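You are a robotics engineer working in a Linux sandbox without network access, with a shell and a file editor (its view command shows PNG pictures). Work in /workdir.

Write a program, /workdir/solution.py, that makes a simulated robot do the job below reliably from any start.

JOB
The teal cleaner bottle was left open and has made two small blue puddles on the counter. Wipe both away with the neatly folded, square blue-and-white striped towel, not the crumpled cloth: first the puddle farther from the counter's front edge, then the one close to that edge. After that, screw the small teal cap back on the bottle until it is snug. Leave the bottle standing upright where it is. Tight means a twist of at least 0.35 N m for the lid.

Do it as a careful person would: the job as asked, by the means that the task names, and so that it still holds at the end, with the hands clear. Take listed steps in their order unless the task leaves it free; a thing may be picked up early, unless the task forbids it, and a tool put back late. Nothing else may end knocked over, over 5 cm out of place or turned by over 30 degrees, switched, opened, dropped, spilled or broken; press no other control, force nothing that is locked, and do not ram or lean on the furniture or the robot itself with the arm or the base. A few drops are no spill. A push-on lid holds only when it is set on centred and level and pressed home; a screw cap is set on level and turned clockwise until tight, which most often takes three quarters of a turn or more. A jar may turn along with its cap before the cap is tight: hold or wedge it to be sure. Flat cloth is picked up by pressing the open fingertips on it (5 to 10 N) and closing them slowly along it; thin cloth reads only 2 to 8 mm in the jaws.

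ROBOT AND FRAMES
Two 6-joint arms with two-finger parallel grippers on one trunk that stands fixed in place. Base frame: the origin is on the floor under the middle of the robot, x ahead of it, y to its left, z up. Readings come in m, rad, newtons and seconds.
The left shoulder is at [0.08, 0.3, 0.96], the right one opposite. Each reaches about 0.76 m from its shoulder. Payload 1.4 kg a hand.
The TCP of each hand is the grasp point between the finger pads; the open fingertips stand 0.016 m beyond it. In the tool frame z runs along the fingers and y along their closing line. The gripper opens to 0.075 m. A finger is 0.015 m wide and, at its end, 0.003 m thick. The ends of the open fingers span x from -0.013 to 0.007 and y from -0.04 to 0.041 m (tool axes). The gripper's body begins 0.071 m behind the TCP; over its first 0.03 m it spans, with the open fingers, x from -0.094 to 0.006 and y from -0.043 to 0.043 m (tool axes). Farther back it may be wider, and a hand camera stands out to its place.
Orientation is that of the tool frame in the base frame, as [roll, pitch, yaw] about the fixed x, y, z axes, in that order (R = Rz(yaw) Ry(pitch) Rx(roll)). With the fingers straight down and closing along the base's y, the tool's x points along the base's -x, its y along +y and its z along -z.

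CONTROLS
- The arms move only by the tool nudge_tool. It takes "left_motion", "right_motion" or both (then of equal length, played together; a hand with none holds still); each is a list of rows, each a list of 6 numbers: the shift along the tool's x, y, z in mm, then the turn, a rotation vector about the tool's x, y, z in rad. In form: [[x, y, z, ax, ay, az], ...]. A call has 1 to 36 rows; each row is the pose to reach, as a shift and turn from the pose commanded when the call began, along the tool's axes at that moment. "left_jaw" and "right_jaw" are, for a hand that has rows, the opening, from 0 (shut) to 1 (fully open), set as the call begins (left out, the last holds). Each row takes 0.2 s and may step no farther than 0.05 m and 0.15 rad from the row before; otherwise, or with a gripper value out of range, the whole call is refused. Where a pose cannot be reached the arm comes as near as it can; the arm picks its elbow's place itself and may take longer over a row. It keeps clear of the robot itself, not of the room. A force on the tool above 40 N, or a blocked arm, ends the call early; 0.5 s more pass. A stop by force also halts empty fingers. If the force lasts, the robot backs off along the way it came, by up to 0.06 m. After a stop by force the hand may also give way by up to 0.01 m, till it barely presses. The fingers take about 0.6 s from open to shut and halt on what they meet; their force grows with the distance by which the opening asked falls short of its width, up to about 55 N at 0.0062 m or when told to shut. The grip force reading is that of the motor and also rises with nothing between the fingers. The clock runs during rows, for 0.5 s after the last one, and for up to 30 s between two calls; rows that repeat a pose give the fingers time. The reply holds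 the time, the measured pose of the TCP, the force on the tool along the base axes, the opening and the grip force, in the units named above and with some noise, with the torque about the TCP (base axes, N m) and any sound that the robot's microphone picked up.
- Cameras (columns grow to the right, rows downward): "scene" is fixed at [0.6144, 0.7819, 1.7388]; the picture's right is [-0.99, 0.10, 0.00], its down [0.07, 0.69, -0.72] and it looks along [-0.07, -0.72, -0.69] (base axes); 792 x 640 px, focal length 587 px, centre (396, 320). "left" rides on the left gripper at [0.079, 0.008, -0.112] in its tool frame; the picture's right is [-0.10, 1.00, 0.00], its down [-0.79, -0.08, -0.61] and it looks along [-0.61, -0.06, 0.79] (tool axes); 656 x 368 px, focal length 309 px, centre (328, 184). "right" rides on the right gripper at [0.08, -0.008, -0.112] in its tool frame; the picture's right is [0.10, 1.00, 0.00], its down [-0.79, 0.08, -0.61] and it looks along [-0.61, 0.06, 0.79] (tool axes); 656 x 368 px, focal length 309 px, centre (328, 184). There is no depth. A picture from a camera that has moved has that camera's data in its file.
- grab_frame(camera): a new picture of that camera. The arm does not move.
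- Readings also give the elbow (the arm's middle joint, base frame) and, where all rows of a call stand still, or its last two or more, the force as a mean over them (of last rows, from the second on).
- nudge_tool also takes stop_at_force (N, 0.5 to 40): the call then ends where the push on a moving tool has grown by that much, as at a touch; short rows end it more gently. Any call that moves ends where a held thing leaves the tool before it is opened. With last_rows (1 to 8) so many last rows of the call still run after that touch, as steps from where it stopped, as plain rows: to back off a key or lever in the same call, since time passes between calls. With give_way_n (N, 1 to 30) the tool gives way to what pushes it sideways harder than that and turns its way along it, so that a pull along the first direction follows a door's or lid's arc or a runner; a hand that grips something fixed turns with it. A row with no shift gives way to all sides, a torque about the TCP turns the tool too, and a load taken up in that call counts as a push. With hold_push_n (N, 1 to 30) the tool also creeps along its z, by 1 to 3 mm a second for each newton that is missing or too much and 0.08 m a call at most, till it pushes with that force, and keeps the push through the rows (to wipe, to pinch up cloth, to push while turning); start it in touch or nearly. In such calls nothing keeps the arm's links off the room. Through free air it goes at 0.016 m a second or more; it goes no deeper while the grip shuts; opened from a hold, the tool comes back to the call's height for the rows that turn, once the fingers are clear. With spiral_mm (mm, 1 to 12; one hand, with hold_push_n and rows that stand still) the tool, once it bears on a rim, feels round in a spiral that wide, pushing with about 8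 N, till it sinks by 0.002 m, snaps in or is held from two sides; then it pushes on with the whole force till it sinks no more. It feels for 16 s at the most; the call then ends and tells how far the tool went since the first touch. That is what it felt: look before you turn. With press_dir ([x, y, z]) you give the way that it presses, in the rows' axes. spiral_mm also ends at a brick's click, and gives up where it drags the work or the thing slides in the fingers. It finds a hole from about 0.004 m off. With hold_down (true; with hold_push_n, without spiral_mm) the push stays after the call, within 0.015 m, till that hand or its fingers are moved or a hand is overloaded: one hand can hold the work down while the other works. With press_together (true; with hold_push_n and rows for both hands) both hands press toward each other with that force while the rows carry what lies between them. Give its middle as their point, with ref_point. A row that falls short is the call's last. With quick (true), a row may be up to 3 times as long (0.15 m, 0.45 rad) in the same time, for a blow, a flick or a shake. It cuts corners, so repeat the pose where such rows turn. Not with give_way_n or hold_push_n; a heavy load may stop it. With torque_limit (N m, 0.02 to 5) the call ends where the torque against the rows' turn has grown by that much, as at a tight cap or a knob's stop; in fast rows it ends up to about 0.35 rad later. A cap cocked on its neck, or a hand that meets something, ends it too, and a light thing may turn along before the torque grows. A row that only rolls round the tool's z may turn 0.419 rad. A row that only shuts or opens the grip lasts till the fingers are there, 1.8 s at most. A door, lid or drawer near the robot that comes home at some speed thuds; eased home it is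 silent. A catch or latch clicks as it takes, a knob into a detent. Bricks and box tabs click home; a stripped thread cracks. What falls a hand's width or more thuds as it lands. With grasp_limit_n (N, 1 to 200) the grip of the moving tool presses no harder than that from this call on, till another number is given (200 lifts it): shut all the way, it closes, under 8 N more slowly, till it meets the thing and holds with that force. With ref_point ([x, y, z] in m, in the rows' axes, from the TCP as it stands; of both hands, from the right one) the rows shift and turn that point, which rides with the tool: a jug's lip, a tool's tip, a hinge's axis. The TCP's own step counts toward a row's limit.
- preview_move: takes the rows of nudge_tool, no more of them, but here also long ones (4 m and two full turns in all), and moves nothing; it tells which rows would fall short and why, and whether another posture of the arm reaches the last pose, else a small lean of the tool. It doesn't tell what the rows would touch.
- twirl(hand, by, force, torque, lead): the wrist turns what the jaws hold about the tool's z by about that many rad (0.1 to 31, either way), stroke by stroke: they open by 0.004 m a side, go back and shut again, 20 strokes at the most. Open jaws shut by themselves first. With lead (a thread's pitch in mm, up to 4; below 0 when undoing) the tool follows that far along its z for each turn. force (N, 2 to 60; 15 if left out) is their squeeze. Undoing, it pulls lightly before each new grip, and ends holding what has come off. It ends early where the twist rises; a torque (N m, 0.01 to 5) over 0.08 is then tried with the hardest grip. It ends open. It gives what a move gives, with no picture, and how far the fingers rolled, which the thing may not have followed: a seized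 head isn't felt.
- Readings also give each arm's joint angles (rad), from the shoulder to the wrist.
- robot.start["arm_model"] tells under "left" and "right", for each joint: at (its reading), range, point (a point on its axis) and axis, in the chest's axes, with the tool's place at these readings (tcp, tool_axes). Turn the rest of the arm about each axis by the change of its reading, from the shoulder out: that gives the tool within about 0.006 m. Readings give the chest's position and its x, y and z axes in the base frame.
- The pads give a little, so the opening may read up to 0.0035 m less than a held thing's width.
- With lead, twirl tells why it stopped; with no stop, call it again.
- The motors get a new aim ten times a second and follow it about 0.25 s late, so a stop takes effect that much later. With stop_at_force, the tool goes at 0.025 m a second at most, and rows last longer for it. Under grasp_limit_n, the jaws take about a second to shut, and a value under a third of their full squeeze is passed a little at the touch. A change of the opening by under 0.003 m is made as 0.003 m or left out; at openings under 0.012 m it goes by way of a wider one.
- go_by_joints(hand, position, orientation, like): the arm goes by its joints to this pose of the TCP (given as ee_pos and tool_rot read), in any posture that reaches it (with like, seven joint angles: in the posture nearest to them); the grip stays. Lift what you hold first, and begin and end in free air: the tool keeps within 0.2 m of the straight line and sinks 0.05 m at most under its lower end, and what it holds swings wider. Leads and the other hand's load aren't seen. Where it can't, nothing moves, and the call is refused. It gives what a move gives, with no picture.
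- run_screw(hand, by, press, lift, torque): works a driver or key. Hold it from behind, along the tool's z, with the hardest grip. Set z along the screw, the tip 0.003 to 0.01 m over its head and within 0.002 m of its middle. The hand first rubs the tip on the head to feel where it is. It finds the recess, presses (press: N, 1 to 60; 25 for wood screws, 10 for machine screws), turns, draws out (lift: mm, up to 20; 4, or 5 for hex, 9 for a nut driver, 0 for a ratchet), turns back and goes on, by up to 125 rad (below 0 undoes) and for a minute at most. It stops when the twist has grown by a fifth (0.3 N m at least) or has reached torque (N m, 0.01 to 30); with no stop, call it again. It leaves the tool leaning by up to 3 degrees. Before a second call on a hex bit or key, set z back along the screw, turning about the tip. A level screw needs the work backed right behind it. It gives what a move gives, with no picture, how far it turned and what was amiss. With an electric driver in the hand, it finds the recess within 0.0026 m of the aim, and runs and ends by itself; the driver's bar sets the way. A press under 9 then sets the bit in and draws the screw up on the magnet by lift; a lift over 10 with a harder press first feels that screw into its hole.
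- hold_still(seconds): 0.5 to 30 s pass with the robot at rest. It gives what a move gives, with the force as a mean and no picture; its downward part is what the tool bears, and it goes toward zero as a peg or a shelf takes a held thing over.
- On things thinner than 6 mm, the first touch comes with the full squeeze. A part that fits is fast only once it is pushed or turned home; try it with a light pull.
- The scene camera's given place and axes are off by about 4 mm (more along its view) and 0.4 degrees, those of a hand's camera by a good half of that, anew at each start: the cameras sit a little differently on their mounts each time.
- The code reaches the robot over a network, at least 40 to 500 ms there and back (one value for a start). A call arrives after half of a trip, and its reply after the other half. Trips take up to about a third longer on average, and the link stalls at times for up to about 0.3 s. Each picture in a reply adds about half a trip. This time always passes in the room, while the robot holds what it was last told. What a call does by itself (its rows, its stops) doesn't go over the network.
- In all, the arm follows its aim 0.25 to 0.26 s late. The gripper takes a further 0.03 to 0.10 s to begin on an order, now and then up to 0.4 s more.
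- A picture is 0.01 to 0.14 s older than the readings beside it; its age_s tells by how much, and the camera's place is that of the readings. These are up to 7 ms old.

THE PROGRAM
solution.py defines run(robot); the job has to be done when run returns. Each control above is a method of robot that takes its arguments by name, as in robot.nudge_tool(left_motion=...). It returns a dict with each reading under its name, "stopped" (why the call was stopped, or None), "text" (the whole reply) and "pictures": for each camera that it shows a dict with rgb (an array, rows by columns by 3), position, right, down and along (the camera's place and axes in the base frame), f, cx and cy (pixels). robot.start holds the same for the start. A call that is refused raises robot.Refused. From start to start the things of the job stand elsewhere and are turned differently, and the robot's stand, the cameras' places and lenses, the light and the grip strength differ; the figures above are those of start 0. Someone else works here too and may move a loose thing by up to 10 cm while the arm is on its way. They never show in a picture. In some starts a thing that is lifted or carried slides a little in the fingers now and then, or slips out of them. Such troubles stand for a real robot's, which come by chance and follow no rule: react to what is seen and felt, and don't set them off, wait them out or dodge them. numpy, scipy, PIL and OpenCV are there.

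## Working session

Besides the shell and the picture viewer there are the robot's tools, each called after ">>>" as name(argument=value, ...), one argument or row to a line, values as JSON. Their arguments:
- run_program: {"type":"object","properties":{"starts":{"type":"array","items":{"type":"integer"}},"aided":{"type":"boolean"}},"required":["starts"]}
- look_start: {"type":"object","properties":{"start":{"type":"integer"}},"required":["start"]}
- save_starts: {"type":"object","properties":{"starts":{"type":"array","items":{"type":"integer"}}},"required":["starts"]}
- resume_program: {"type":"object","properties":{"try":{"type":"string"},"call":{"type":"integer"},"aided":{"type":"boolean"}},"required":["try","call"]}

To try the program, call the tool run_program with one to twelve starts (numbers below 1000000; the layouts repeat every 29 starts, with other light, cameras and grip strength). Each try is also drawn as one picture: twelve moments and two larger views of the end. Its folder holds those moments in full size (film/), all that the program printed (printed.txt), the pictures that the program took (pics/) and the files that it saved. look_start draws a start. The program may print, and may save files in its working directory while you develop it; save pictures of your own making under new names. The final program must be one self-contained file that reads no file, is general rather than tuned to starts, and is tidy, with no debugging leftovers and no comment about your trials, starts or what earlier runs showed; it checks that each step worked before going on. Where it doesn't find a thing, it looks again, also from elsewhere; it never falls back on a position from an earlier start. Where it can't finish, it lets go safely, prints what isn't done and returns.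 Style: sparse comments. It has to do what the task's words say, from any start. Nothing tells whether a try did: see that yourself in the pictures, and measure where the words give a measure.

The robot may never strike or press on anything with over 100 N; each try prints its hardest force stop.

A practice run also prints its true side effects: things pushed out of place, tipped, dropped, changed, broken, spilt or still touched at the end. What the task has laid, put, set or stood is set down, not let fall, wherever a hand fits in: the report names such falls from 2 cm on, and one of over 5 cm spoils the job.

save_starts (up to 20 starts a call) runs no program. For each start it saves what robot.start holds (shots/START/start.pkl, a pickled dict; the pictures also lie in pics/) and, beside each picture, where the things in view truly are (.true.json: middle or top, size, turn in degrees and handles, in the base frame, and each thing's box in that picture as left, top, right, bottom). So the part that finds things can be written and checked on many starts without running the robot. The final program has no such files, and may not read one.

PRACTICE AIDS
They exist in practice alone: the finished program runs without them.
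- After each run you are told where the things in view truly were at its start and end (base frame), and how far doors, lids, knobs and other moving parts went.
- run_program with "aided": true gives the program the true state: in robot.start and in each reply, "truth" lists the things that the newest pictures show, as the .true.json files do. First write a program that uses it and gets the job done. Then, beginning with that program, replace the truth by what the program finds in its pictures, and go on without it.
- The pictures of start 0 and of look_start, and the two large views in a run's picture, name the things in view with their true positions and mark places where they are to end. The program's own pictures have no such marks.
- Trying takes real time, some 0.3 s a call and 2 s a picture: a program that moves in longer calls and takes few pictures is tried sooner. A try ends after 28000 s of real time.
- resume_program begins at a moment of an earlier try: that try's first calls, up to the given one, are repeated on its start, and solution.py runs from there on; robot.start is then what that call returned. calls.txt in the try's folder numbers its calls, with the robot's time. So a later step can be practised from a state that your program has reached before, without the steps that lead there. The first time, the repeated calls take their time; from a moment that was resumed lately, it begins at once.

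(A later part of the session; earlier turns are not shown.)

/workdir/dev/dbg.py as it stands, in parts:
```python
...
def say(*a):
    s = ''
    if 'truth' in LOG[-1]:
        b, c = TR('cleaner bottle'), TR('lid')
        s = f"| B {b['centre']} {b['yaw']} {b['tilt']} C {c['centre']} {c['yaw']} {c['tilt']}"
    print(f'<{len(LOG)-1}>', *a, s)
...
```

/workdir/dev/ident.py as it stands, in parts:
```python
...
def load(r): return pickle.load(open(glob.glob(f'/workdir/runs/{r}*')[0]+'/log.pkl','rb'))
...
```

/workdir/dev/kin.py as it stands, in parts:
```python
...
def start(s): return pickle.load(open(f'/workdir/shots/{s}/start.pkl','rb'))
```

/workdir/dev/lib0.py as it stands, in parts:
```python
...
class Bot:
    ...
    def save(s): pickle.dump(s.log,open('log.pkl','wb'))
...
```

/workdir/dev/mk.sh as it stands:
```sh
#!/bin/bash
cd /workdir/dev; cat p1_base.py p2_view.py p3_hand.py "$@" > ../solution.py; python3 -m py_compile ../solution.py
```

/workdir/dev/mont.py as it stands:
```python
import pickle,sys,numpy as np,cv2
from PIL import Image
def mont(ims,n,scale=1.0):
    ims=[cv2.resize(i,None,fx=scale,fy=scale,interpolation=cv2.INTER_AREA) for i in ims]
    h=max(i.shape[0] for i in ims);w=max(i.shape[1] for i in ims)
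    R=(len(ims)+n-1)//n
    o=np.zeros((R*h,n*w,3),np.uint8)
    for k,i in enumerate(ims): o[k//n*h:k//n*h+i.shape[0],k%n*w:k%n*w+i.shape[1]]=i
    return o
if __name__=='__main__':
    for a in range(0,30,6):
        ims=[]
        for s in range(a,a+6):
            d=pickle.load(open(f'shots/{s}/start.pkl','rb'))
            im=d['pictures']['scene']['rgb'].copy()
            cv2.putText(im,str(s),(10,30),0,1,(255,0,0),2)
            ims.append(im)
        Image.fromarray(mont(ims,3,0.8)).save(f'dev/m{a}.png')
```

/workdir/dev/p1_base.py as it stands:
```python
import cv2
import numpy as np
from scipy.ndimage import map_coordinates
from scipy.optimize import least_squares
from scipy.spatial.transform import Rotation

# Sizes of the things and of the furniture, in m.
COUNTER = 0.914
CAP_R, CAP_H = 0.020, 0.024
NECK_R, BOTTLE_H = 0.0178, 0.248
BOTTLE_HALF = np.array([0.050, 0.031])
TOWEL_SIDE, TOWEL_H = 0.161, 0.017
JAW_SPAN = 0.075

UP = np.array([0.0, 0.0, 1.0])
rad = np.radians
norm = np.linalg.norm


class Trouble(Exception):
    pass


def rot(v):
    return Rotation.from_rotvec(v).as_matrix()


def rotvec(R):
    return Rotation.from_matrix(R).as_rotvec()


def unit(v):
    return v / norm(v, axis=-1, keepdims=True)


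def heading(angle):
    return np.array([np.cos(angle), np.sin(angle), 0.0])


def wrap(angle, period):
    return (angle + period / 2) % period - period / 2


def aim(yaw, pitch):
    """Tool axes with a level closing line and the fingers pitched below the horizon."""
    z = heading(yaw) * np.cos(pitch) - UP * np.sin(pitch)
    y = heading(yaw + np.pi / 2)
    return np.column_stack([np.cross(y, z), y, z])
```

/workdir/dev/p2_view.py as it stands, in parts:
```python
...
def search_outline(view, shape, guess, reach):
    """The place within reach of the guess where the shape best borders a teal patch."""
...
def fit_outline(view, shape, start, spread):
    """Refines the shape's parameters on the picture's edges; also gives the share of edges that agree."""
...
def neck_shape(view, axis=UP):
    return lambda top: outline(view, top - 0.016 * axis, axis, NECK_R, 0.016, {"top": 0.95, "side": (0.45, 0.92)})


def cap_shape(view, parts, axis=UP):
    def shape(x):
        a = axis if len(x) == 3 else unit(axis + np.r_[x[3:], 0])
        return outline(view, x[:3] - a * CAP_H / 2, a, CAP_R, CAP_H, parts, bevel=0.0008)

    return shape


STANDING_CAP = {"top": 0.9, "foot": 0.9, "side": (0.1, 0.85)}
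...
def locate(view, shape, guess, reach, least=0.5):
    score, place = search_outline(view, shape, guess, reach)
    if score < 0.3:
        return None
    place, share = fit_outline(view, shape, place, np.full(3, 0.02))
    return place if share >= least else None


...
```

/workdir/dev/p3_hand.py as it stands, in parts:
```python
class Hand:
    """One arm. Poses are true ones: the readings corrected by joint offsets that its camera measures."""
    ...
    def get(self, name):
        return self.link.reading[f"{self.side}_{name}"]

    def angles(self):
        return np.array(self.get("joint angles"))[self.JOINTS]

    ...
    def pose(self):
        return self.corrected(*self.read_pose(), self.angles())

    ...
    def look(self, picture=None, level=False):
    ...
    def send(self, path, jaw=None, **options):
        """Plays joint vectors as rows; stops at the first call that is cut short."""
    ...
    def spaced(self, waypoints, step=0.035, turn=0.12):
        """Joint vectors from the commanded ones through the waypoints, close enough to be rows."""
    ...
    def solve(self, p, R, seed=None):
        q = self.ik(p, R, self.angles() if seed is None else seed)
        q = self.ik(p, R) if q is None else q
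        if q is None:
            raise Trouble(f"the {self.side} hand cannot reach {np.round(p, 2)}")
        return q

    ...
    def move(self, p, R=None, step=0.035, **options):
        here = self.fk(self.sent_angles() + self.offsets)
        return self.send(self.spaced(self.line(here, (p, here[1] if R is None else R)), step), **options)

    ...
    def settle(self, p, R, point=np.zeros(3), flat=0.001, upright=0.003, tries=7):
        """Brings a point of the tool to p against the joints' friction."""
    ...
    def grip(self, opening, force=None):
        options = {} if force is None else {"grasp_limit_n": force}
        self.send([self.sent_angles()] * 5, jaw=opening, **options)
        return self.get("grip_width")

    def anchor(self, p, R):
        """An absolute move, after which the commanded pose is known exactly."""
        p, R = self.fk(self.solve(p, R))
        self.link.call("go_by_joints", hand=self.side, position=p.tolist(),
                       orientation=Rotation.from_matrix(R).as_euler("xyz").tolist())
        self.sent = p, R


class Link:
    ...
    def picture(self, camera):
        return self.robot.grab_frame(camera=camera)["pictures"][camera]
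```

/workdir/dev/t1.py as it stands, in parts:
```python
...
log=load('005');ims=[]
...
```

```bash
cd /workdir/dev; sed -n 58,70p ../runs/008_start5/calls.txt; ls ../runs/008_start5; cat ident.py | head -20; cat t1.py; cat kin.py; python3 - <<'E'
import pickle
L=pickle.load(open('../runs/008_start5/log.pkl','rb'))
print(L[0].keys()); print(L[64]['text']); print(L[64].keys()); print(L[64]['truth'] if 'truth' in L[64] else None)
E
```

```text
58 79.4 s nudge_tool
59 79.6 s grab_frame
60 80.0 s grab_frame
61 82.7 s nudge_tool
62 82.9 s grab_frame
63 84.2 s nudge_tool
64 86.2 s nudge_tool
65 86.5 s grab_frame
66 90.4 s nudge_tool
67 92.0 s nudge_tool
68 92.3 s grab_frame
69 94.6 s nudge_tool
70 98.4 s nudge_tool
calls.txt
film
film.png
log.pkl
pics
printed.txt
solution.py
import sys,glob
from kin import *
np.set_printoptions(precision=3,suppress=True,linewidth=220)
def load(r): return pickle.load(open(glob.glob(f'/workdir/runs/{r}*')[0]+'/log.pkl','rb'))
if __name__=='__main__':
  log=load(sys.argv[1])
  for h in('left','right'):
    A=Arm(log[0]['arm_model'][h]);X=[];Y=[];prev=None
    for i,o in enumerate(log[1:],1):
        if 'left_ee_pos' not in o or h+'_motion' not in o['call'][1] and o['call'][1].get('hand')!=h: continue
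        qr=np.array(o[h+'_joint angles'])[[0,1,3,4,5,6]]
        p,R=np.array(o[h+'_ee_pos']),Rot.from_euler('xyz',o[h+'_tool_rot']).as_matrix()
        pf,Rf,Ax,P=A.fk(qr,True)
        qm,_=A.ik(p,R,qr);qc,e=A.ik(*o['cmd'][h],qr)
        J=np.vstack([np.cross(Ax,pf-P).T,Ax.T])
        tau=-J.T@np.r_[o[h+'_ft_force'],o[h+'_ft_torque']]
        print(i,'fkerr',(pf-p)*1e3,'lag',np.round((qc-qm)*1e3),'tau',np.round(tau,2),'dq',np.round((qm-prev)*1e3) if prev is not None else '');prev=qm
        X.append(qc-qm);Y.append(tau)
    X=np.array(X);Y=np.array(Y)
    for j in range(6):
import pickle,sys,glob,time
from PIL import Image
exec(open('p1_base.py').read()+open('p2_view.py').read())
from ident import load
from mont import mont
np.set_printoptions(precision=4,suppress=True,linewidth=200)
log=load('005');ims=[]
def draw(v,uvs,S=4,W=80):
    c=np.vstack(uvs).mean(0).astype(int);im=np.pad(v.rgb,((W*2,W*2),(W*2,W*2),(0,0)))[c[1]+W:c[1]+3*W,c[0]+W:c[0]+3*W]
    im=cv2.resize((255*(im/255)**0.7).astype(np.uint8),None,fx=S,fy=S,interpolation=cv2.INTER_CUBIC)
    for uv in uvs:
        for p in uv: cv2.circle(im,tuple(np.round((p-c+W+0.5)*S-0.5).astype(int).tolist()),1,(255,0,0),-1)
    return im
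if __name__=='__main__':
  for i,o in enumerate(log):
    if 'right_ee_pos' in o: last=o
    if i and 'right' in o['pictures']:
        v=View(o['pictures']['right']);p=np.array(last['right_ee_pos']);R=Rotation.from_euler('xyz',last['right_tool_rot']).as_matrix();t=time.time()
        if i<40:
            sh=cap_shape(v,STANDING_CAP);s,x=search_outline(v,sh,np.array([0.55,-0.03,0.926]),0.03);y,q=fit_outline(v,sh,x,np.full(3,0.02));print(i,s,x,y,q,time.time()-t);ims.append(draw(v,[sh(y)[0]],3))
        elif i in(50,56,58):
            sh=cap_shape(v,HELD_CAP);s,x=search_outline(v,sh,p,0.015);y,q=fit_outline(v,sh,np.r_[x,0,0],np.r_[[0.02]*3,0.1,0.1]);print(i,s,R.T@(x-p),R.T@(y[:3]-p),y,q,time.time()-t);uv=[sh(y)[0]]
            if i==58:
                sh=neck_shape(v);s,x=search_outline(v,sh,np.array([0.644,-0.222,1.162]),0.03);y,q=fit_outline(v,sh,x,np.full(3,0.02));print(i,s,x,y,q);uv.append(sh(y)[0])
            ims.append(draw(v,uv,3))
  Image.fromarray(mont(ims,4)).save('v.png')
import numpy as np, pickle, json
from scipy.spatial.transform import Rotation as Rot
class Arm:
    def __init__(s,m,chest=np.array([0,0,0.96])):
        k=[0,1,3,4,5,6]
        s.at=np.array(m['at'])[k]; s.ax=np.array(m['axis'])[k]; s.ax/=np.linalg.norm(s.ax,axis=1)[:,None]
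        s.pt=np.array(m['point'])[k]+chest; s.rng=np.array(m['range'])[k]
        s.p0=np.array(m['tcp'])+chest; s.R0=Rot.from_matrix(np.array(m['tool_axes']).T).as_matrix()
    def fk(s,q,full=False):
        R=np.eye(3);t=np.zeros(3);A=[];P=[]
        Rs=Rot.from_rotvec(s.ax*(q-s.at)[:,None]).as_matrix()
        for i in range(6):
            A.append(R@s.ax[i]);P.append(R@s.pt[i]+t)
            t=t+R@(s.pt[i]-Rs[i]@s.pt[i]);R=R@Rs[i]
        p=R@s.p0+t
        if full: return p,R@s.R0,np.array(A),np.array(P)
        return p,R@s.R0
    def ik(s,p,R,q0=None,it=60):
        q=s.at.copy() if q0 is None else q0.copy()
        for _ in range(it):
            pp,RR,A,P=s.fk(q,True)
            e=np.r_[p-pp,0.2*Rot.from_matrix(R@RR.T).as_rotvec()]
            if np.linalg.norm(e)<1e-4:break
            J=np.vstack([np.cross(A,pp-P).T,0.2*A.T])
            dq=np.linalg.solve(J.T@J+1e-4*np.eye(6),J.T@e)
            dq*=min(1,0.4/np.abs(dq).max())
            q=np.clip(q+dq,s.rng[:,0],s.rng[:,1])
        return q,np.linalg.norm(e)
def tool(yaw,pitch,roll=0):
    z=np.array([np.cos(yaw)*np.cos(pitch),np.sin(yaw)*np.cos(pitch),-np.sin(pitch)])
    y=np.array([-np.sin(yaw),np.cos(yaw),0]);x=np.cross(y,z)
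    return np.c_[x,y,z]@Rot.from_rotvec([0,0,roll]).as_matrix()
def truth(s):
    return {x['name']:x for x in json.load(open(f'/workdir/shots/{s}/pics/000_scene.true.json'))['things']}
def start(s): return pickle.load(open(f'/workdir/shots/{s}/start.pkl','rb'))
dict_keys(['stopped', 'text', 'time', 'left_ee_pos', 'left_tool_rot', 'left_ft_force', 'left_ft_torque', 'left_grip_width', 'left_gripper_force', 'left_joint angles', 'left_elbow', 'right_ee_pos', 'right_tool_rot', 'right_ft_force', 'right_ft_torque', 'right_grip_width', 'right_gripper_force', 'right_joint angles', 'right_elbow', 'chest position', 'chest axes', 'truth', 'pictures', 'arm_model'])
time: 86.2
left_ee_pos: [0.3977, 0.3008, 0.8852]
left_tool_rot: [-3.134, 0.005, 3.14]
left_ft_force: [0.7, -0.5, 0.2]
left_mean force: [-0.06, 0.03, 0.15]
left_ft_torque: [0.0, 0.02, 0.02]
left_grip_width: 0.075
left_gripper_force: 0.0
left_joint angles: [-0.005, 0.466, 0.0, 1.627, 1.044, 1.564, -0.005]
left_elbow: [0.1979, 0.3011, 1.196]
right_ee_pos: [0.5653, -0.1894, 1.1951]
right_tool_rot: [3.066, 1.422, 2.691]
right_ft_force: [-5.8, -3.5, -3.1]
right_mean force: [-0.59, -0.61, 0.28]
right_ft_torque: [0.0, -0.02, 0.05]
right_grip_width: 0.0624
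right_gripper_force: 0.1
right_joint angles: [0.438, 0.223, 0.0, 1.342, 0.22, 2.372, 0.166]
right_elbow: [0.131, -0.267, 1.2169]
right joints allow a turn about the tool's z of: [1.745, -2.094]
chest position: [0.0, -0.0001, 0.9599]
chest axes: [[1.0, 0.0, 0.0], [0.0, 1.0, 0.0], [0.0, 0.0, 1.0]]
dict_keys(['stopped', 'text', 'time', 'left_ee_pos', 'left_tool_rot', 'left_ft_force', 'left_mean force', 'left_ft_torque', 'left_grip_width', 'left_gripper_force', 'left_joint angles', 'left_elbow', 'right_ee_pos', 'right_tool_rot', 'right_ft_force', 'right_mean force', 'right_ft_torque', 'right_grip_width', 'right_gripper_force', 'right_joint angles', 'right_elbow', "right joints allow a turn about the tool's z of", 'chest position', 'chest axes', 'truth', 'pictures', 'call'])
[{'name': 'folded tea towel', 'centre': [0.68, 0.3, 0.922], 'size': [0.158, 0.164, 0.017], 'yaw': -90.0, 'tilt': 0, 'foot_top_z': [0.913, 0.931]}, {'name': 'cleaner bottle', 'centre': [0.564, -0.193, 1.038], 'size': [0.1, 0.062, 0.248], 'yaw': 2.0, 'tilt': 0, 'foot_top_z': [0.914, 1.162]}, {'name': 'lid', 'centre': [0.564, -0.193, 1.156], 'size': [0.04, 0.04, 0.024], 'yaw': -104.0, 'tilt': 0, 'foot_top_z': [1.144, 1.168]}, {'name': 'utensil drawer', 'centre': [0.688, 0.228, 0.727], 'handles': [[0.449, 0.228, 0.748]], 'moves': 'slides', 'axis': [-1.0, 0.0, 0.0], 'now': 0.0, 'shut_open': [0.0, 0.42]}, {'name': 'mug', 'centre': [0.805, -0.38, 0.961], 'size': [0.116, 0.078, 0.095], 'yaw': -120.0, 'tilt': 0, 'foot_top_z': [0.914, 1.009], 'handles': [[0.778, -0.426, 0.969]]}, {'name': 'dish cloth', 'centre': [0.702, 0.532, 0.927], 'corners': [[0.769, 0.43, 0.915], [0.778, 0.639, 0.915], [0.611, 0.565, 0.936], [0.728, 0.446, 0.919]], 'top_z': 0.97, 'own_corners': [[0.622, 0.569, 0.915], [0.635, 0.51, 0.916], [0.769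, 0.43, 0.915], [0.778, 0.639, 0.915]], 'lies_open': 0.53}, {'name': 'cereal bowl', 'centre': [0.91, -0.235, 0.948], 'size': [0.15, 0.148, 0.068], 'yaw': -90.0, 'tilt': 0, 'foot_top_z': [0.914, 0.982]}, {'name': 'side plate', 'centre': [0.86, -0.04, 0.924], 'size': [0.2, 0.197, 0.02], 'yaw': -90.0, 'tilt': 0, 'foot_top_z': [0.914, 0.934]}]
```

```bash
cd /workdir/dev; cat > rp.py <<'E'
# replay helper: views with corrected camera from a log
import pickle,sys,glob,time
from PIL import Image
exec(open('/workdir/dev/p1_base.py').read()+open('/workdir/dev/p2_view.py').read()+open('/workdir/dev/p3_hand.py').read())
from mont import mont
np.set_printoptions(precision=4,suppress=True,linewidth=200)
def load(r):
    L=pickle.load(open(glob.glob(f'/workdir/runs/{r}*')[0]+'/log.pkl','rb'))
    for o in L:
        for p in o.get('pictures',{}).values():
            if 'png' in p: p['rgb']=cv2.imdecode(p.pop('png'),1)
    return L
class FL:
    def __init__(s,r): s.reading=r
def views(L,side,offsets=None,model=None):
    link=FL(model or L[0]);h=Hand(link,side)
    if offsets is not None: h.offsets=rad(np.array(offsets,float))
    for i,o in enumerate(L):
        if side+'_ee_pos' in o: link.reading=o
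        if side in o.get('pictures',{}): yield i,h,h.look(o['pictures'][side])
def draw(v,uvs,S=4,W=80):
    c=np.vstack(uvs).mean(0).astype(int);im=np.pad(v.rgb,((W*2,W*2),(W*2,W*2),(0,0)))[c[1]+W:c[1]+3*W,c[0]+W:c[0]+3*W]
    im=cv2.resize((255*(im/255)**0.7).astype(np.uint8),None,fx=S,fy=S,interpolation=cv2.INTER_CUBIC)
    for uv in uvs:
        for p in uv: cv2.circle(im,tuple(np.round((p-c+W+0.5)*S-0.5).astype(int).tolist()),1,(255,0,0),-1)
    return im
E
cat > t2.py <<'E'
from rp import *
import rp
L=load('008');ims=[]
for i,h,v in views(L,'right',[-0.41,0.12,0.12,4.73,0,3.0]):
    p,R=h.pose();yaw=np.degrees(np.arctan2(R[1,2],R[0,2]))
    if i in(19,22,25,33,41):
        for r in(0.0178,0.017):
            rp.NECK_R=r;n=locate(v,neck_shape(v),np.array([0.555,-0.19,1.153]),0.01);print(i,round(yaw),r,n)
        ims.append(draw(v,[neck_shape(v)(n)[0]],4,60))
    if i in(65,68,74,77,83,87,96,105,129):
        sh=cap_shape(v,STANDING_CAP);s,x=search_outline(v,sh,np.array([0.55,-0.19,1.16]),0.01);y,q=fit_outline(v,sh,x,np.full(3,0.02));print(i,round(yaw),y,q)
        if i in (65,68,129): ims.append(draw(v,[sh(y)[0]],4,60))
Image.fromarray(mont(ims,4)).save('v.png')
E
python3 t2.py
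```

```text
19 46 0.0178 [ 0.5506 -0.1858  1.1534]
19 46 0.017 [ 0.5475 -0.1904  1.1523]
22 -22 0.0178 [ 0.5546 -0.1924  1.1532]
22 -22 0.017 [ 0.5497 -0.1906  1.1521]
25 12 0.0178 [ 0.5549 -0.1897  1.1552]
25 12 0.017 [ 0.5498 -0.1913  1.1539]
33 12 0.0178 [ 0.5543 -0.1873  1.1546]
33 12 0.017 [ 0.5493 -0.1888  1.1532]
41 12 0.0178 [ 0.5545 -0.1882  1.1531]
41 12 0.017 [ 0.5496 -0.1896  1.1516]
65 -23 [ 0.5522 -0.1918  1.1617] 0.6714285714285714
68 46 [ 0.5489 -0.1896  1.161 ] 0.6142857142857143
74 -22 [ 0.5521 -0.1922  1.1616] 0.6714285714285714
77 46 [ 0.5491 -0.1889  1.1613] 0.6142857142857143
83 -22 [ 0.5525 -0.1924  1.1616] 0.6857142857142857
87 46 [ 0.549  -0.1893  1.1613] 0.6571428571428571
96 46 [ 0.5491 -0.1891  1.1613] 0.6285714285714286
105 46 [ 0.5489 -0.1892  1.1613] 0.6
129 46 [ 0.5525 -0.1837  1.163 ] 0.5714285714285714
```

View /workdir/dev/v.png

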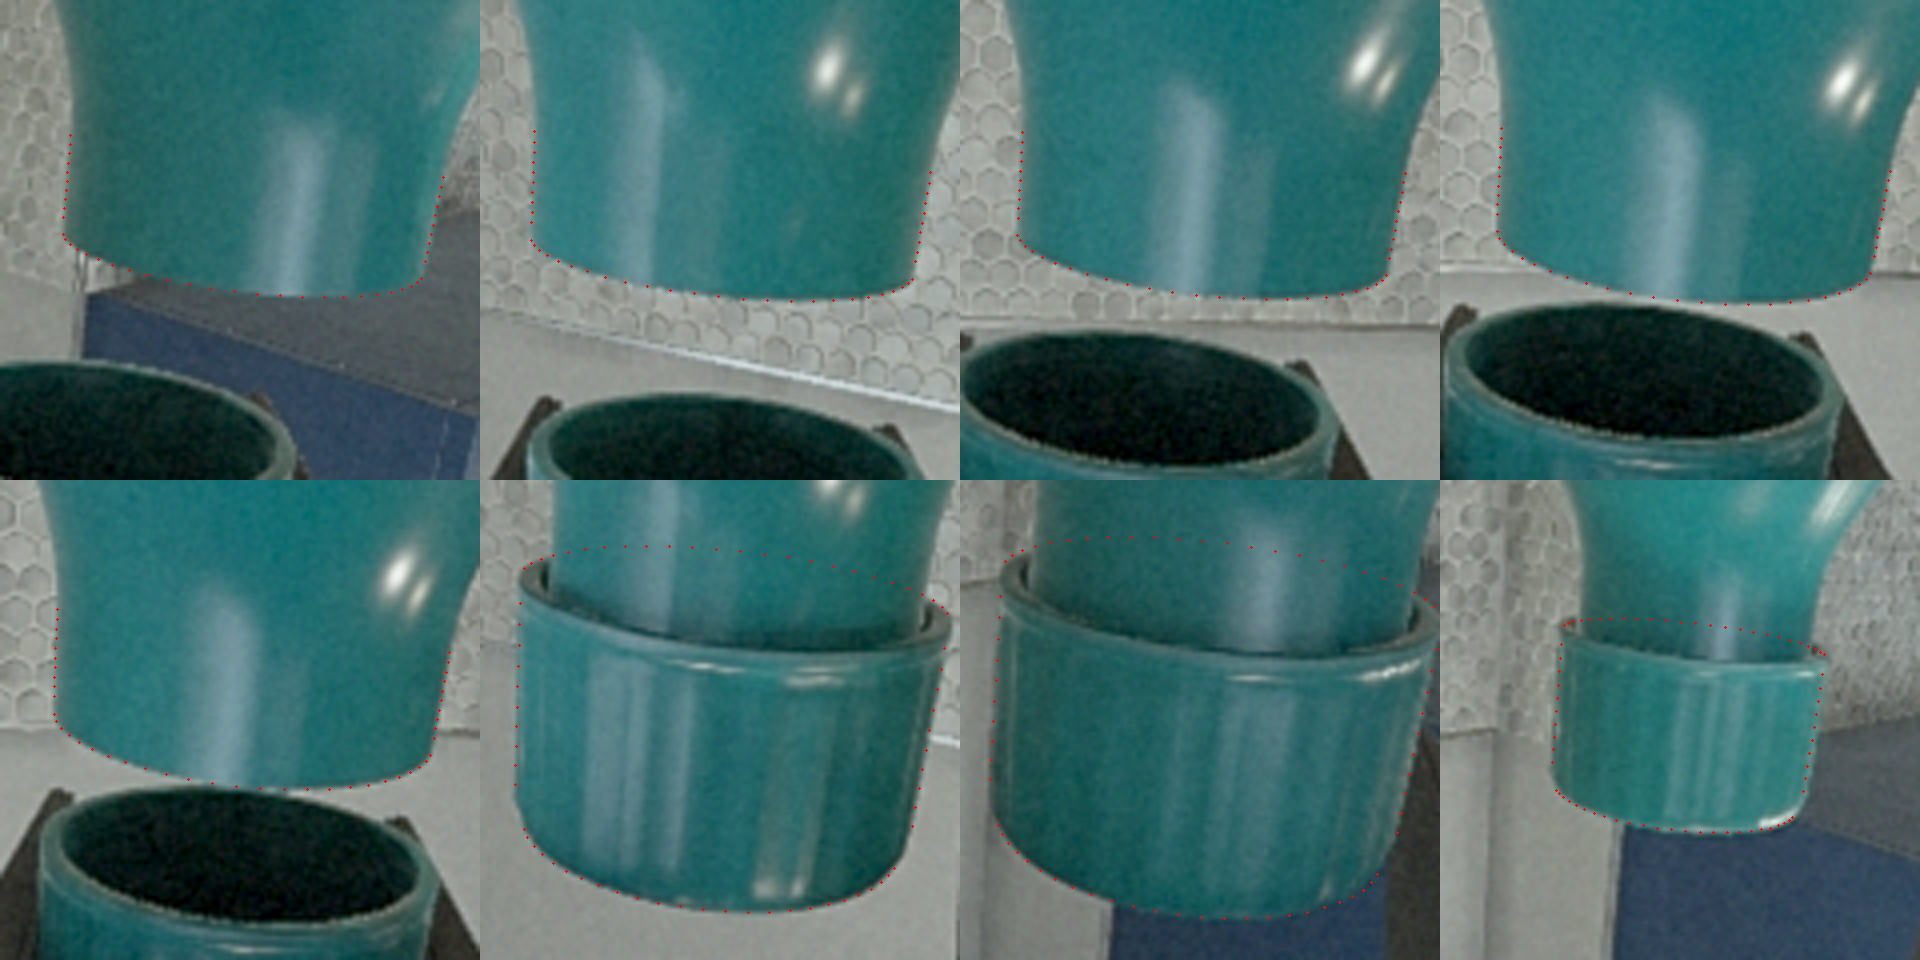

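```bash
cd /workdir/dev; sed -i 's/NECK_R, BOTTLE_H = 0.0178/NECK_R, BOTTLE_H = 0.0171/' p1_base.py
python3 - <<'E'
import pickle
L=pickle.load(open('../runs/008_start5/log.pkl','rb'))
open('model5.py','w').write('MODEL='+repr(L[0]['arm_model'])+'\n')
E
cat > e5.py <<'E'
def run(robot):
    print(robot.start.keys())
    robot.start.setdefault('arm_model',MODEL)
    link=Link(robot);h=Hand(link,'right');mm=lambda v:np.round(np.array(v)*1e3,1)
    h.offsets=rad([-0.41,0.12,0.12,4.73,0,3.0])
    n=np.array([0.550,-0.191,1.1615]);P=rad(10);psi=0.21
    t=np.array([0.003,0,-0.003])*[-1,1,1]
    h.anchor(*h.pose())
    def yaw(): R=h.pose()[1];return np.arctan2(R[1,2],R[0,2])
    def stroke(a0,a1,push,c,t,**k):
        qs=[];q=h.angles()
        for a in np.linspace(a0,a1,int(abs(a1-a0)/0.09)+2):
            R=aim(a,P);q=h.solve(c-R@t,R,q);qs.append(h.load(q,push))
        return h.send(h.spaced(qs),**k)
    a=yaw()
    for k in range(8):
        stroke(a,psi+0.6,0,n,t);R=aim(psi+0.6,P)
        h.settle(n,R,t,upright=0.002);v=h.look();c=locate(v,cap_shape(v,{"top":0.9,"side":(0.1,0.85)}),n,0.01,0.2);say('back',c,mm(h.pose()[0]+h.pose()[1]@t-n))
        h.grip(0,45);say('shut',h.get('grip_width'))
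        a=psi+0.6;s=None
        for j in range(4):
            s=stroke(a,a-0.3,4,n,t,torque_limit=0.5);a-=0.3;h.look();p,R=h.pose()
            say('stroke',k,j,np.degrees([a,yaw()]),mm(p+R@t-n),h.get('ft_force'),h.get('ft_torque'),h.get('grip_width'))
            if s: break
        if s: break
        stroke(a,a,0,n,t);h.grip(0.062);h.look();say('open')
    h.link.picture('scene');h.grip(0.07);p,R=h.pose();h.move(p-0.08*heading(yaw()));h.look();h.link.picture('scene');say('end')
E
./mk.sh model5.py e5.py dbg.py
```

```text
(no output)
```

>>> resume_program(
  try="008_start5",
  call=64,
  aided=true,
)

```text
start 5: the program ran to its end; ended at 269 s after 135 calls; force stops 0; side effects: floor cleaner was pushed out of place; folded tea towel was laid on the spill, not wiped over it; picture: runs/009_start5/film.png
truly, at the start (base frame, m): folded tea towel middle [0.68, 0.3, 0.922], turned -90.0 degrees; cleaner bottle middle [0.564, -0.193, 1.038], turned 2.0 degrees; lid middle [0.55, -0.08, 0.926], turned -90.0 degrees; utensil drawer middle [0.688, 0.228, 0.727], slid to 0.0 (shut 0.0, open 0.42); towel drawer middle [0.687, -0.44, 0.725], slid to 0.0 (shut 0.0, open 0.42); dish cloth middle [0.702, 0.532, 0.927], its own corners [[0.622, 0.569, 0.915], [0.635, 0.51, 0.916], [0.769, 0.43, 0.915], [0.778, 0.639, 0.915]], 53% lying open; mug middle [0.805, -0.38, 0.961], turned -120.0 degrees
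truly, at the end (base frame, m): folded tea towel middle [0.68, 0.3, 0.922], turned -90.0 degrees; cleaner bottle middle [0.562, -0.194, 1.038], turned 60.0 degrees; lid middle [0.562, -0.194, 1.154], turned 69.0 degrees; utensil drawer middle [0.688, 0.228, 0.727], slid to 0.0 (shut 0.0, open 0.42); dish cloth middle [0.702, 0.532, 0.927], its own corners [[0.622, 0.569, 0.915], [0.635, 0.51, 0.916], [0.769, 0.43, 0.915], [0.778, 0.639, 0.915]], 53% lying open; mug middle [0.805, -0.38, 0.961], turned -120.0 degrees; side plate middle [0.86, -0.04, 0.924], turned -90.0 degrees
truly, parts that move: utensil drawer slides from 0 (shut) to 420 (open) mm: 0 at the start, 0 to 0 on the way, 0 at the end; towel drawer slides from 0 (shut) to 420 (open) mm: 0 at the start, 0 to 0 on the way, 0 at the end
0.8 -0.1] [-0.9, -1.0, 2.4] [-0.05, -0.04, 0.12] 0.0376 | B [0.564, -0.191, 1.039] -146.0 2 C [0.565, -0.194, 1.155] -119.0 2
<94> stroke 5 2 [-5.1566 -4.7484] [ 0.5 -0.9 -0.6] [-3.2, -2.2, -0.4] [-0.11, -0.31, 0.07] 0.0376 | B [0.564, -0.191, 1.039] -149.0 2 C [0.563, -0.194, 1.155] -137.0 2
<96> stroke 5 3 [-22.3454 -22.2051] [ 0.7 -4.4 -1.1] [-4.1, -4.1, -0.5] [-0.16, -0.28, 0.05] 0.0376 | B [0.565, -0.195, 1.039] -165.0 1 C [0.564, -0.197, 1.155] -154.0 1
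<99> open | B [0.567, -0.193, 1.038] -165.0 0 C [0.567, -0.193, 1.154] -154.0 0
<103> back [ 0.5523 -0.1884  1.1586] [ 0.5 -0.3  1.6] | B [0.567, -0.193, 1.038] -165.0 0 C [0.567, -0.193, 1.154] -154.0 0
<104> shut 0.038 | B [0.567, -0.193, 1.038] -165.0 0 C [0.567, -0.193, 1.154] -154.0 0
<106> stroke 6 0 [29.2208 30.4512] [ 1.5  2.2 -0.4] [3.3, 0.0, 5.2] [0.01, -0.09, 0.09] 0.038 | B [0.568, -0.192, 1.038] -180.0 0 C [0.568, -0.192, 1.154] -170.0 0
<108> stroke 6 1 [12.0321 12.8749] [ 3.   1.  -0.4] [4.7, 0.9, 5.1] [-0.01, 0.01, 0.07] 0.038 | B [0.57, -0.193, 1.038] 163.0 0 C [0.57, -0.193, 1.154] 172.0 0
<110> stroke 6 2 [-5.1566 -5.3335] [-0.6 -4.7 -1.4] [-5.0, -3.5, -0.1] [0.03, -0.14, 0.09] 0.038 | B [0.566, -0.199, 1.038] 145.0 0 C [0.566, -0.199, 1.154] 154.0 0
<112> stroke 6 3 [-22.3454 -22.0305] [-1.2 -1.4 -1.5] [-5.0, -2.2, 0.0] [-0.01, -0.07, 0.07] 0.038 | B [0.565, -0.195, 1.038] 128.0 0 C [0.565, -0.194, 1.154] 137.0 0
<115> open | B [0.564, -0.194, 1.038] 128.0 0 C [0.564, -0.194, 1.154] 137.0 0
<118> back [ 0.5495 -0.1898  1.1591] [0.5 0.1 0.3] | B [0.564, -0.194, 1.038] 128.0 0 C [0.564, -0.194, 1.154] 137.0 0
<119> shut 0.0378 | B [0.565, -0.195, 1.038] 128.0 0 C [0.565, -0.195, 1.154] 137.0 0
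<121> stroke 7 0 [29.2208 30.0229] [ 2.6 -0.6 -0.9] [5.1, -0.3, 5.8] [-0.08, 0.03, 0.1] 0.0378 | B [0.567, -0.197, 1.038] 112.0 0 C [0.567, -0.197, 1.154] 121.0 0
<123> stroke 7 1 [12.0321 12.3294] [ 3.  -1.1 -0.8] [5.7, 0.7, 6.7] [-0.1, -0.05, 0.1] 0.0378 | B [0.567, -0.196, 1.038] 95.0 0 C [0.567, -0.196, 1.154] 103.0 0
<125> stroke 7 2 [-5.1566 -5.7007] [ 0.4 -6.4 -1.3] [0.8, -2.1, 2.5] [0.07, -0.28, 0.05] 0.0378 | B [0.564, -0.201, 1.038] 77.0 0 C [0.564, -0.201, 1.154] 85.0 0
<127> stroke 7 3 [-22.3454 -22.3831] [-1.2 -2.4 -2.1] [-5.6, -3.3, -0.1] [-0.03, -0.1, 0.01] 0.0378 | B [0.562, -0.194, 1.038] 60.0 0 C [0.562, -0.194, 1.154] 69.0 0
<130> open | B [0.562, -0.194, 1.038] 60.0 0 C [0.562, -0.194, 1.154] 69.0 0
<135> end | B [0.562, -0.194, 1.038] 60.0 0 C [0.562, -0.194, 1.154] 69.0 0
```

```bash
cd /workdir/dev; cat ../runs/009_start5/printed.txt | head -60
```

```text
dict_keys(['stopped', 'text', 'time', 'left_ee_pos', 'left_tool_rot', 'left_ft_force', 'left_mean force', 'left_ft_torque', 'left_grip_width', 'left_gripper_force', 'left_joint angles', 'left_elbow', 'right_ee_pos', 'right_tool_rot', 'right_ft_force', 'right_mean force', 'right_ft_torque', 'right_grip_width', 'right_gripper_force', 'right_joint angles', 'right_elbow', "right joints allow a turn about the tool's z of", 'chest position', 'chest axes', 'truth', 'pictures', 'arm_model'])
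<4> back [ 0.5491 -0.1886  1.1616] [ 0.3 -0.6 -0.1] | B [0.564, -0.193, 1.038] 2.0 0 C [0.564, -0.193, 1.156] -104.0 0
<5> shut 0.0376 | B [0.564, -0.194, 1.038] 2.0 0 C [0.565, -0.194, 1.157] -104.0 0
<7> stroke 0 0 [29.2208 30.4027] [ 1.4  1.7 -1.4] [3.7, -0.3, 5.4] [0.07, -0.08, 0.08] 0.0376 | B [0.565, -0.193, 1.038] 1.0 1 C [0.566, -0.193, 1.157] -120.0 1
<9> stroke 0 1 [12.0321 13.106 ] [ 1.3  2.5 -1.6] [3.1, -0.6, 5.3] [0.01, 0.0, 0.1] 0.0376 | B [0.565, -0.191, 1.038] -2.0 0 C [0.566, -0.192, 1.156] -137.0 0
<11> stroke 0 2 [-5.1566 -4.7446] [ 1.   1.6 -2.7] [-3.4, -2.8, 0.1] [-0.01, -0.42, 0.1] 0.0378 | B [0.565, -0.192, 1.038] -2.0 0 C [0.565, -0.192, 1.156] -155.0 0
<13> stroke 0 3 [-22.3454 -21.528 ] [ 0.4  0.6 -3. ] [-3.8, -2.8, 0.0] [-0.08, -0.33, 0.05] 0.0378 | B [0.565, -0.191, 1.038] -4.0 0 C [0.565, -0.192, 1.156] -172.0 0
<16> open | B [0.564, -0.19, 1.038] -4.0 0 C [0.564, -0.19, 1.156] -172.0 0
<24> back [ 0.5497 -0.1853  1.1617] [ 0.1 -0.  -1.3] | B [0.564, -0.19, 1.038] -4.0 0 C [0.564, -0.19, 1.156] -172.0 0
<25> shut 0.0382 | B [0.565, -0.192, 1.038] -4.0 1 C [0.566, -0.193, 1.156] -172.0 1
<27> stroke 1 0 [29.2208 30.98  ] [ 0.2  4.5 -2.9] [4.5, -0.2, 5.5] [-0.06, -0.05, 0.12] 0.0382 | B [0.567, -0.189, 1.038] -12.0 0 C [0.568, -0.189, 1.156] 172.0 0
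<29> stroke 1 1 [12.0321 13.1538] [ 2.   3.8 -2.8] [4.5, 1.1, 5.7] [-0.03, 0.07, 0.1] 0.0382 | B [0.569, -0.188, 1.038] -19.0 0 C [0.569, -0.189, 1.156] 155.0 0
<31> stroke 1 2 [-5.1566 -5.1652] [-0.5 -1.6 -3.7] [-4.1, -2.8, 0.4] [0.03, -0.09, 0.04] 0.0382 | B [0.567, -0.196, 1.038] -37.0 0 C [0.566, -0.196, 1.156] 136.0 0
<33> stroke 1 3 [-22.3454 -22.4876] [-1.6 -3.3 -4.1] [-5.6, -4.3, -0.8] [0.04, 0.02, 0.09] 0.0382 | B [0.565, -0.198, 1.038] -46.0 1 C [0.565, -0.197, 1.156] 119.0 1
<36> open | B [0.564, -0.199, 1.038] -47.0 0 C [0.564, -0.199, 1.156] 119.0 0
<39> back [ 0.5494 -0.1946  1.1611] [-0.2  0.4  0. ] | B [0.564, -0.199, 1.038] -47.0 0 C [0.564, -0.199, 1.156] 119.0 0
<40> shut 0.0372 | B [0.563, -0.199, 1.038] -47.0 0 C [0.563, -0.199, 1.156] 119.0 0
<42> stroke 2 0 [29.2208 29.0131] [ 2.1 -3.5 -0.3] [6.5, -1.2, 8.5] [-0.05, 0.15, 0.09] 0.037 | B [0.562, -0.203, 1.038] -60.0 0 C [0.563, -0.202, 1.156] 102.0 0
<44> stroke 2 1 [12.0321 11.9417] [ 1.5 -3.5 -0.4] [1.4, -0.9, 4.0] [0.0, 0.18, 0.06] 0.037 | B [0.56, -0.2, 1.038] -69.0 0 C [0.561, -0.2, 1.156] 85.0 0
<46> stroke 2 2 [-5.1566 -5.4394] [-2.2 -4.9 -1.4] [-6.2, -3.3, -0.1] [0.1, -0.01, 0.09] 0.037 | B [0.556, -0.199, 1.038] -76.0 0 C [0.556, -0.199, 1.155] 68.0 0
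<48> stroke 2 3 [-22.3454 -22.7841] [-2.7 -5.2 -1.7] [-5.8, -4.0, 0.2] [0.13, 0.05, 0.09] 0.037 | B [0.555, -0.197, 1.039] -79.0 1 C [0.557, -0.196, 1.156] 51.0 1
<51> open | B [0.554, -0.199, 1.038] -79.0 0 C [0.554, -0.199, 1.155] 51.0 0
<55> back [ 0.5383 -0.1952  1.1601] [-0.6  0.2  0.8] | B [0.554, -0.199, 1.038] -79.0 0 C [0.554, -0.199, 1.155] 51.0 0
<56> shut 0.0367 | B [0.556, -0.2, 1.039] -79.0 1 C [0.557, -0.202, 1.156] 51.0 1
<58> stroke 3 0 [29.2208 30.734 ] [ 0.7  1.5 -1.4] [4.9, 0.6, 6.4] [-0.07, 0.07, 0.05] 0.0365 | B [0.555, -0.198, 1.038] -82.0 0 C [0.556, -0.198, 1.155] 35.0 0
<60> stroke 3 1 [12.0321 12.7384] [ 2.4  0.4 -1.8] [2.0, -0.1, 4.3] [0.01, -0.02, 0.08] 0.0365 | B [0.555, -0.197, 1.038] -85.0 0 C [0.556, -0.197, 1.155] 17.0 0
<62> stroke 3 2 [-5.1566 -5.217 ] [-0.8 -2.9 -2.6] [-3.3, -2.2, 1.1] [0.07, -0.08, 0.08] 0.0365 | B [0.552, -0.196, 1.038] -95.0 0 C [0.552, -0.196, 1.155] -1.0 0
<64> stroke 3 3 [-22.3454 -22.3975] [-1.8 -2.6 -3. ] [-4.5, -3.3, 0.5] [0.11, -0.03, 0.08] 0.0365 | B [0.551, -0.191, 1.038] -107.0 1 C [0.552, -0.191, 1.155] -18.0 1
<67> open | B [0.549, -0.191, 1.038] -108.0 0 C [0.549, -0.191, 1.155] -18.0 0
<72> back [ 0.5347 -0.1889  1.1593] [0.3 0.1 0.5] | B [0.55, -0.192, 1.038] -108.0 0 C [0.55, -0.192, 1.155] -18.0 0
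<73> shut 0.0376 | B [0.555, -0.195, 1.039] -107.0 3 C [0.56, -0.199, 1.156] -17.0 3
<75> stroke 4 0 [29.2208 30.2713] [ 1.6  1.6 -0.3] [4.2, -0.5, 6.0] [-0.05, 0.07, 0.09] 0.0376 | B [0.555, -0.194, 1.039] -112.0 3 C [0.56, -0.197, 1.155] -34.0 3
<77> stroke 4 1 [12.0321 13.0287] [ 2.4  1.5 -0.9] [3.4, 0.3, 5.9] [-0.11, 0.06, 0.11] 0.0374 | B [0.557, -0.192, 1.039] -122.0 2 C [0.559, -0.195, 1.155] -51.0 2
<79> stroke 4 2 [-5.1566 -4.3759] [ 0.4 -0.2 -1.7] [-2.1, -1.7, 1.0] [-0.07, -0.26, 0.06] 0.0374 | B [0.556, -0.191, 1.039] -123.0 1 C [0.557, -0.193, 1.155] -68.0 1
<81> stroke 4 3 [-22.3454 -21.8355] [ 0.3 -1.9 -2.3] [-3.0, -1.8, 0.1] [-0.11, -0.19, 0.02] 0.0372 | B [0.556, -0.191, 1.038] -124.0 1 C [0.557, -0.192, 1.154] -85.0 1
<84> open | B [0.555, -0.189, 1.038] -124.0 0 C [0.555, -0.189, 1.154] -85.0 0
<87> back [ 0.5401 -0.1838  1.1596] [ 0.  -0.1  1.2] | B [0.555, -0.189, 1.038] -124.0 0 C [0.555, -0.189, 1.154] -85.0 0
<88> shut 0.0376 | B [0.559, -0.192, 1.039] -124.0 3 C [0.563, -0.195, 1.155] -85.0 3
<90> stroke 5 0 [29.2208 30.2741] [1.7 1.4 0.1] [6.7, 0.6, 6.2] [-0.04, 0.02, 0.11] 0.0376 | B [0.562, -0.191, 1.039] -134.0 2 C [0.564, -0.194, 1.155] -101.0 2
<92> stroke 5 1 [12.0321 12.9112] [ 2.8  0.8 -0.1] [-0.9, -1.0, 2.4] [-0.05, -0.04, 0.12] 0.0376 | B [0.564, -0.191, 1.039] -146.0 2 C [0.565, -0.194, 1.155] -119.0 2
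<94> stroke 5 2 [-5.1566 -4.7484] [ 0.5 -0.9 -0.6] [-3.2, -2.2, -0.4] [-0.11, -0.31, 0.07] 0.0376 | B [0.564, -0.191, 1.039] -149.0 2 C [0.563, -0.194, 1.155] -137.0 2
<96> stroke 5 3 [-22.3454 -22.2051] [ 0.7 -4.4 -1.1] [-4.1, -4.1, -0.5] [-0.16, -0.28, 0.05] 0.0376 | B [0.565, -0.195, 1.039] -165.0 1 C [0.564, -0.197, 1.155] -154.0 1
<99> open | B [0.567, -0.193, 1.038] -165.0 0 C [0.567, -0.193, 1.154] -154.0 0
<103> back [ 0.5523 -0.1884  1.1586] [ 0.5 -0.3  1.6] | B [0.567, -0.193, 1.038] -165.0 0 C [0.567, -0.193, 1.154] -154.0 0
<104> shut 0.038 | B [0.567, -0.193, 1.038] -165.0 0 C [0.567, -0.193, 1.154] -154.0 0
<106> stroke 6 0 [29.2208 30.4512] [ 1.5  2.2 -0.4] [3.3, 0.0, 5.2] [0.01, -0.09, 0.09] 0.038 | B [0.568, -0.192, 1.038] -180.0 0 C [0.568, -0.192, 1.154] -170.0 0
<108> stroke 6 1 [12.0321 12.8749] [ 3.   1.  -0.4] [4.7, 0.9, 5.1] [-0.01, 0.01, 0.07] 0.038 | B [0.57, -0.193, 1.038] 163.0 0 C [0.57, -0.193, 1.154] 172.0 0
<110> stroke 6 2 [-5.1566 -5.3335] [-0.6 -4.7 -1.4] [-5.0, -3.5, -0.1] [0.03, -0.14, 0.09] 0.038 | B [0.566, -0.199, 1.038] 145.0 0 C [0.566, -0.199, 1.154] 154.0 0
<112> stroke 6 3 [-22.3454 -22.0305] [-1.2 -1.4 -1.5] [-5.0, -2.2, 0.0] [-0.01, -0.07, 0.07] 0.038 | B [0.565, -0.195, 1.038] 128.0 0 C [0.565, -0.194, 1.154] 137.0 0
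<115> open | B [0.564, -0.194, 1.038] 128.0 0 C [0.564, -0.194, 1.154] 137.0 0
<118> back [ 0.5495 -0.1898  1.1591] [0.5 0.1 0.3] | B [0.564, -0.194, 1.038] 128.0 0 C [0.564, -0.194, 1.154] 137.0 0
<119> shut 0.0378 | B [0.565, -0.195, 1.038] 128.0 0 C [0.565, -0.195, 1.154] 137.0 0
<121> stroke 7 0 [29.2208 30.0229] [ 2.6 -0.6 -0.9] [5.1, -0.3, 5.8] [-0.08, 0.03, 0.1] 0.0378 | B [0.567, -0.197, 1.038] 112.0 0 C [0.567, -0.197, 1.154] 121.0 0
<123> stroke 7 1 [12.0321 12.3294] [ 3.  -1.1 -0.8] [5.7, 0.7, 6.7] [-0.1, -0.05, 0.1] 0.0378 | B [0.567, -0.196, 1.038] 95.0 0 C [0.567, -0.196, 1.154] 103.0 0
<125> stroke 7 2 [-5.1566 -5.7007] [ 0.4 -6.4 -1.3] [0.8, -2.1, 2.5] [0.07, -0.28, 0.05] 0.0378 | B [0.564, -0.201, 1.038] 77.0 0 C [0.564, -0.201, 1.154] 85.0 0
<127> stroke 7 3 [-22.3454 -22.3831] [-1.2 -2.4 -2.1] [-5.6, -3.3, -0.1] [-0.03, -0.1, 0.01] 0.0378 | B [0.562, -0.194, 1.038] 60.0 0 C [0.562, -0.194, 1.154] 69.0 0
<130> open | B [0.562, -0.194, 1.038] 60.0 0 C [0.562, -0.194, 1.154] 69.0 0
<135> end | B [0.562, -0.194, 1.038] 60.0 0 C [0.562, -0.194, 1.154] 69.0 0
```

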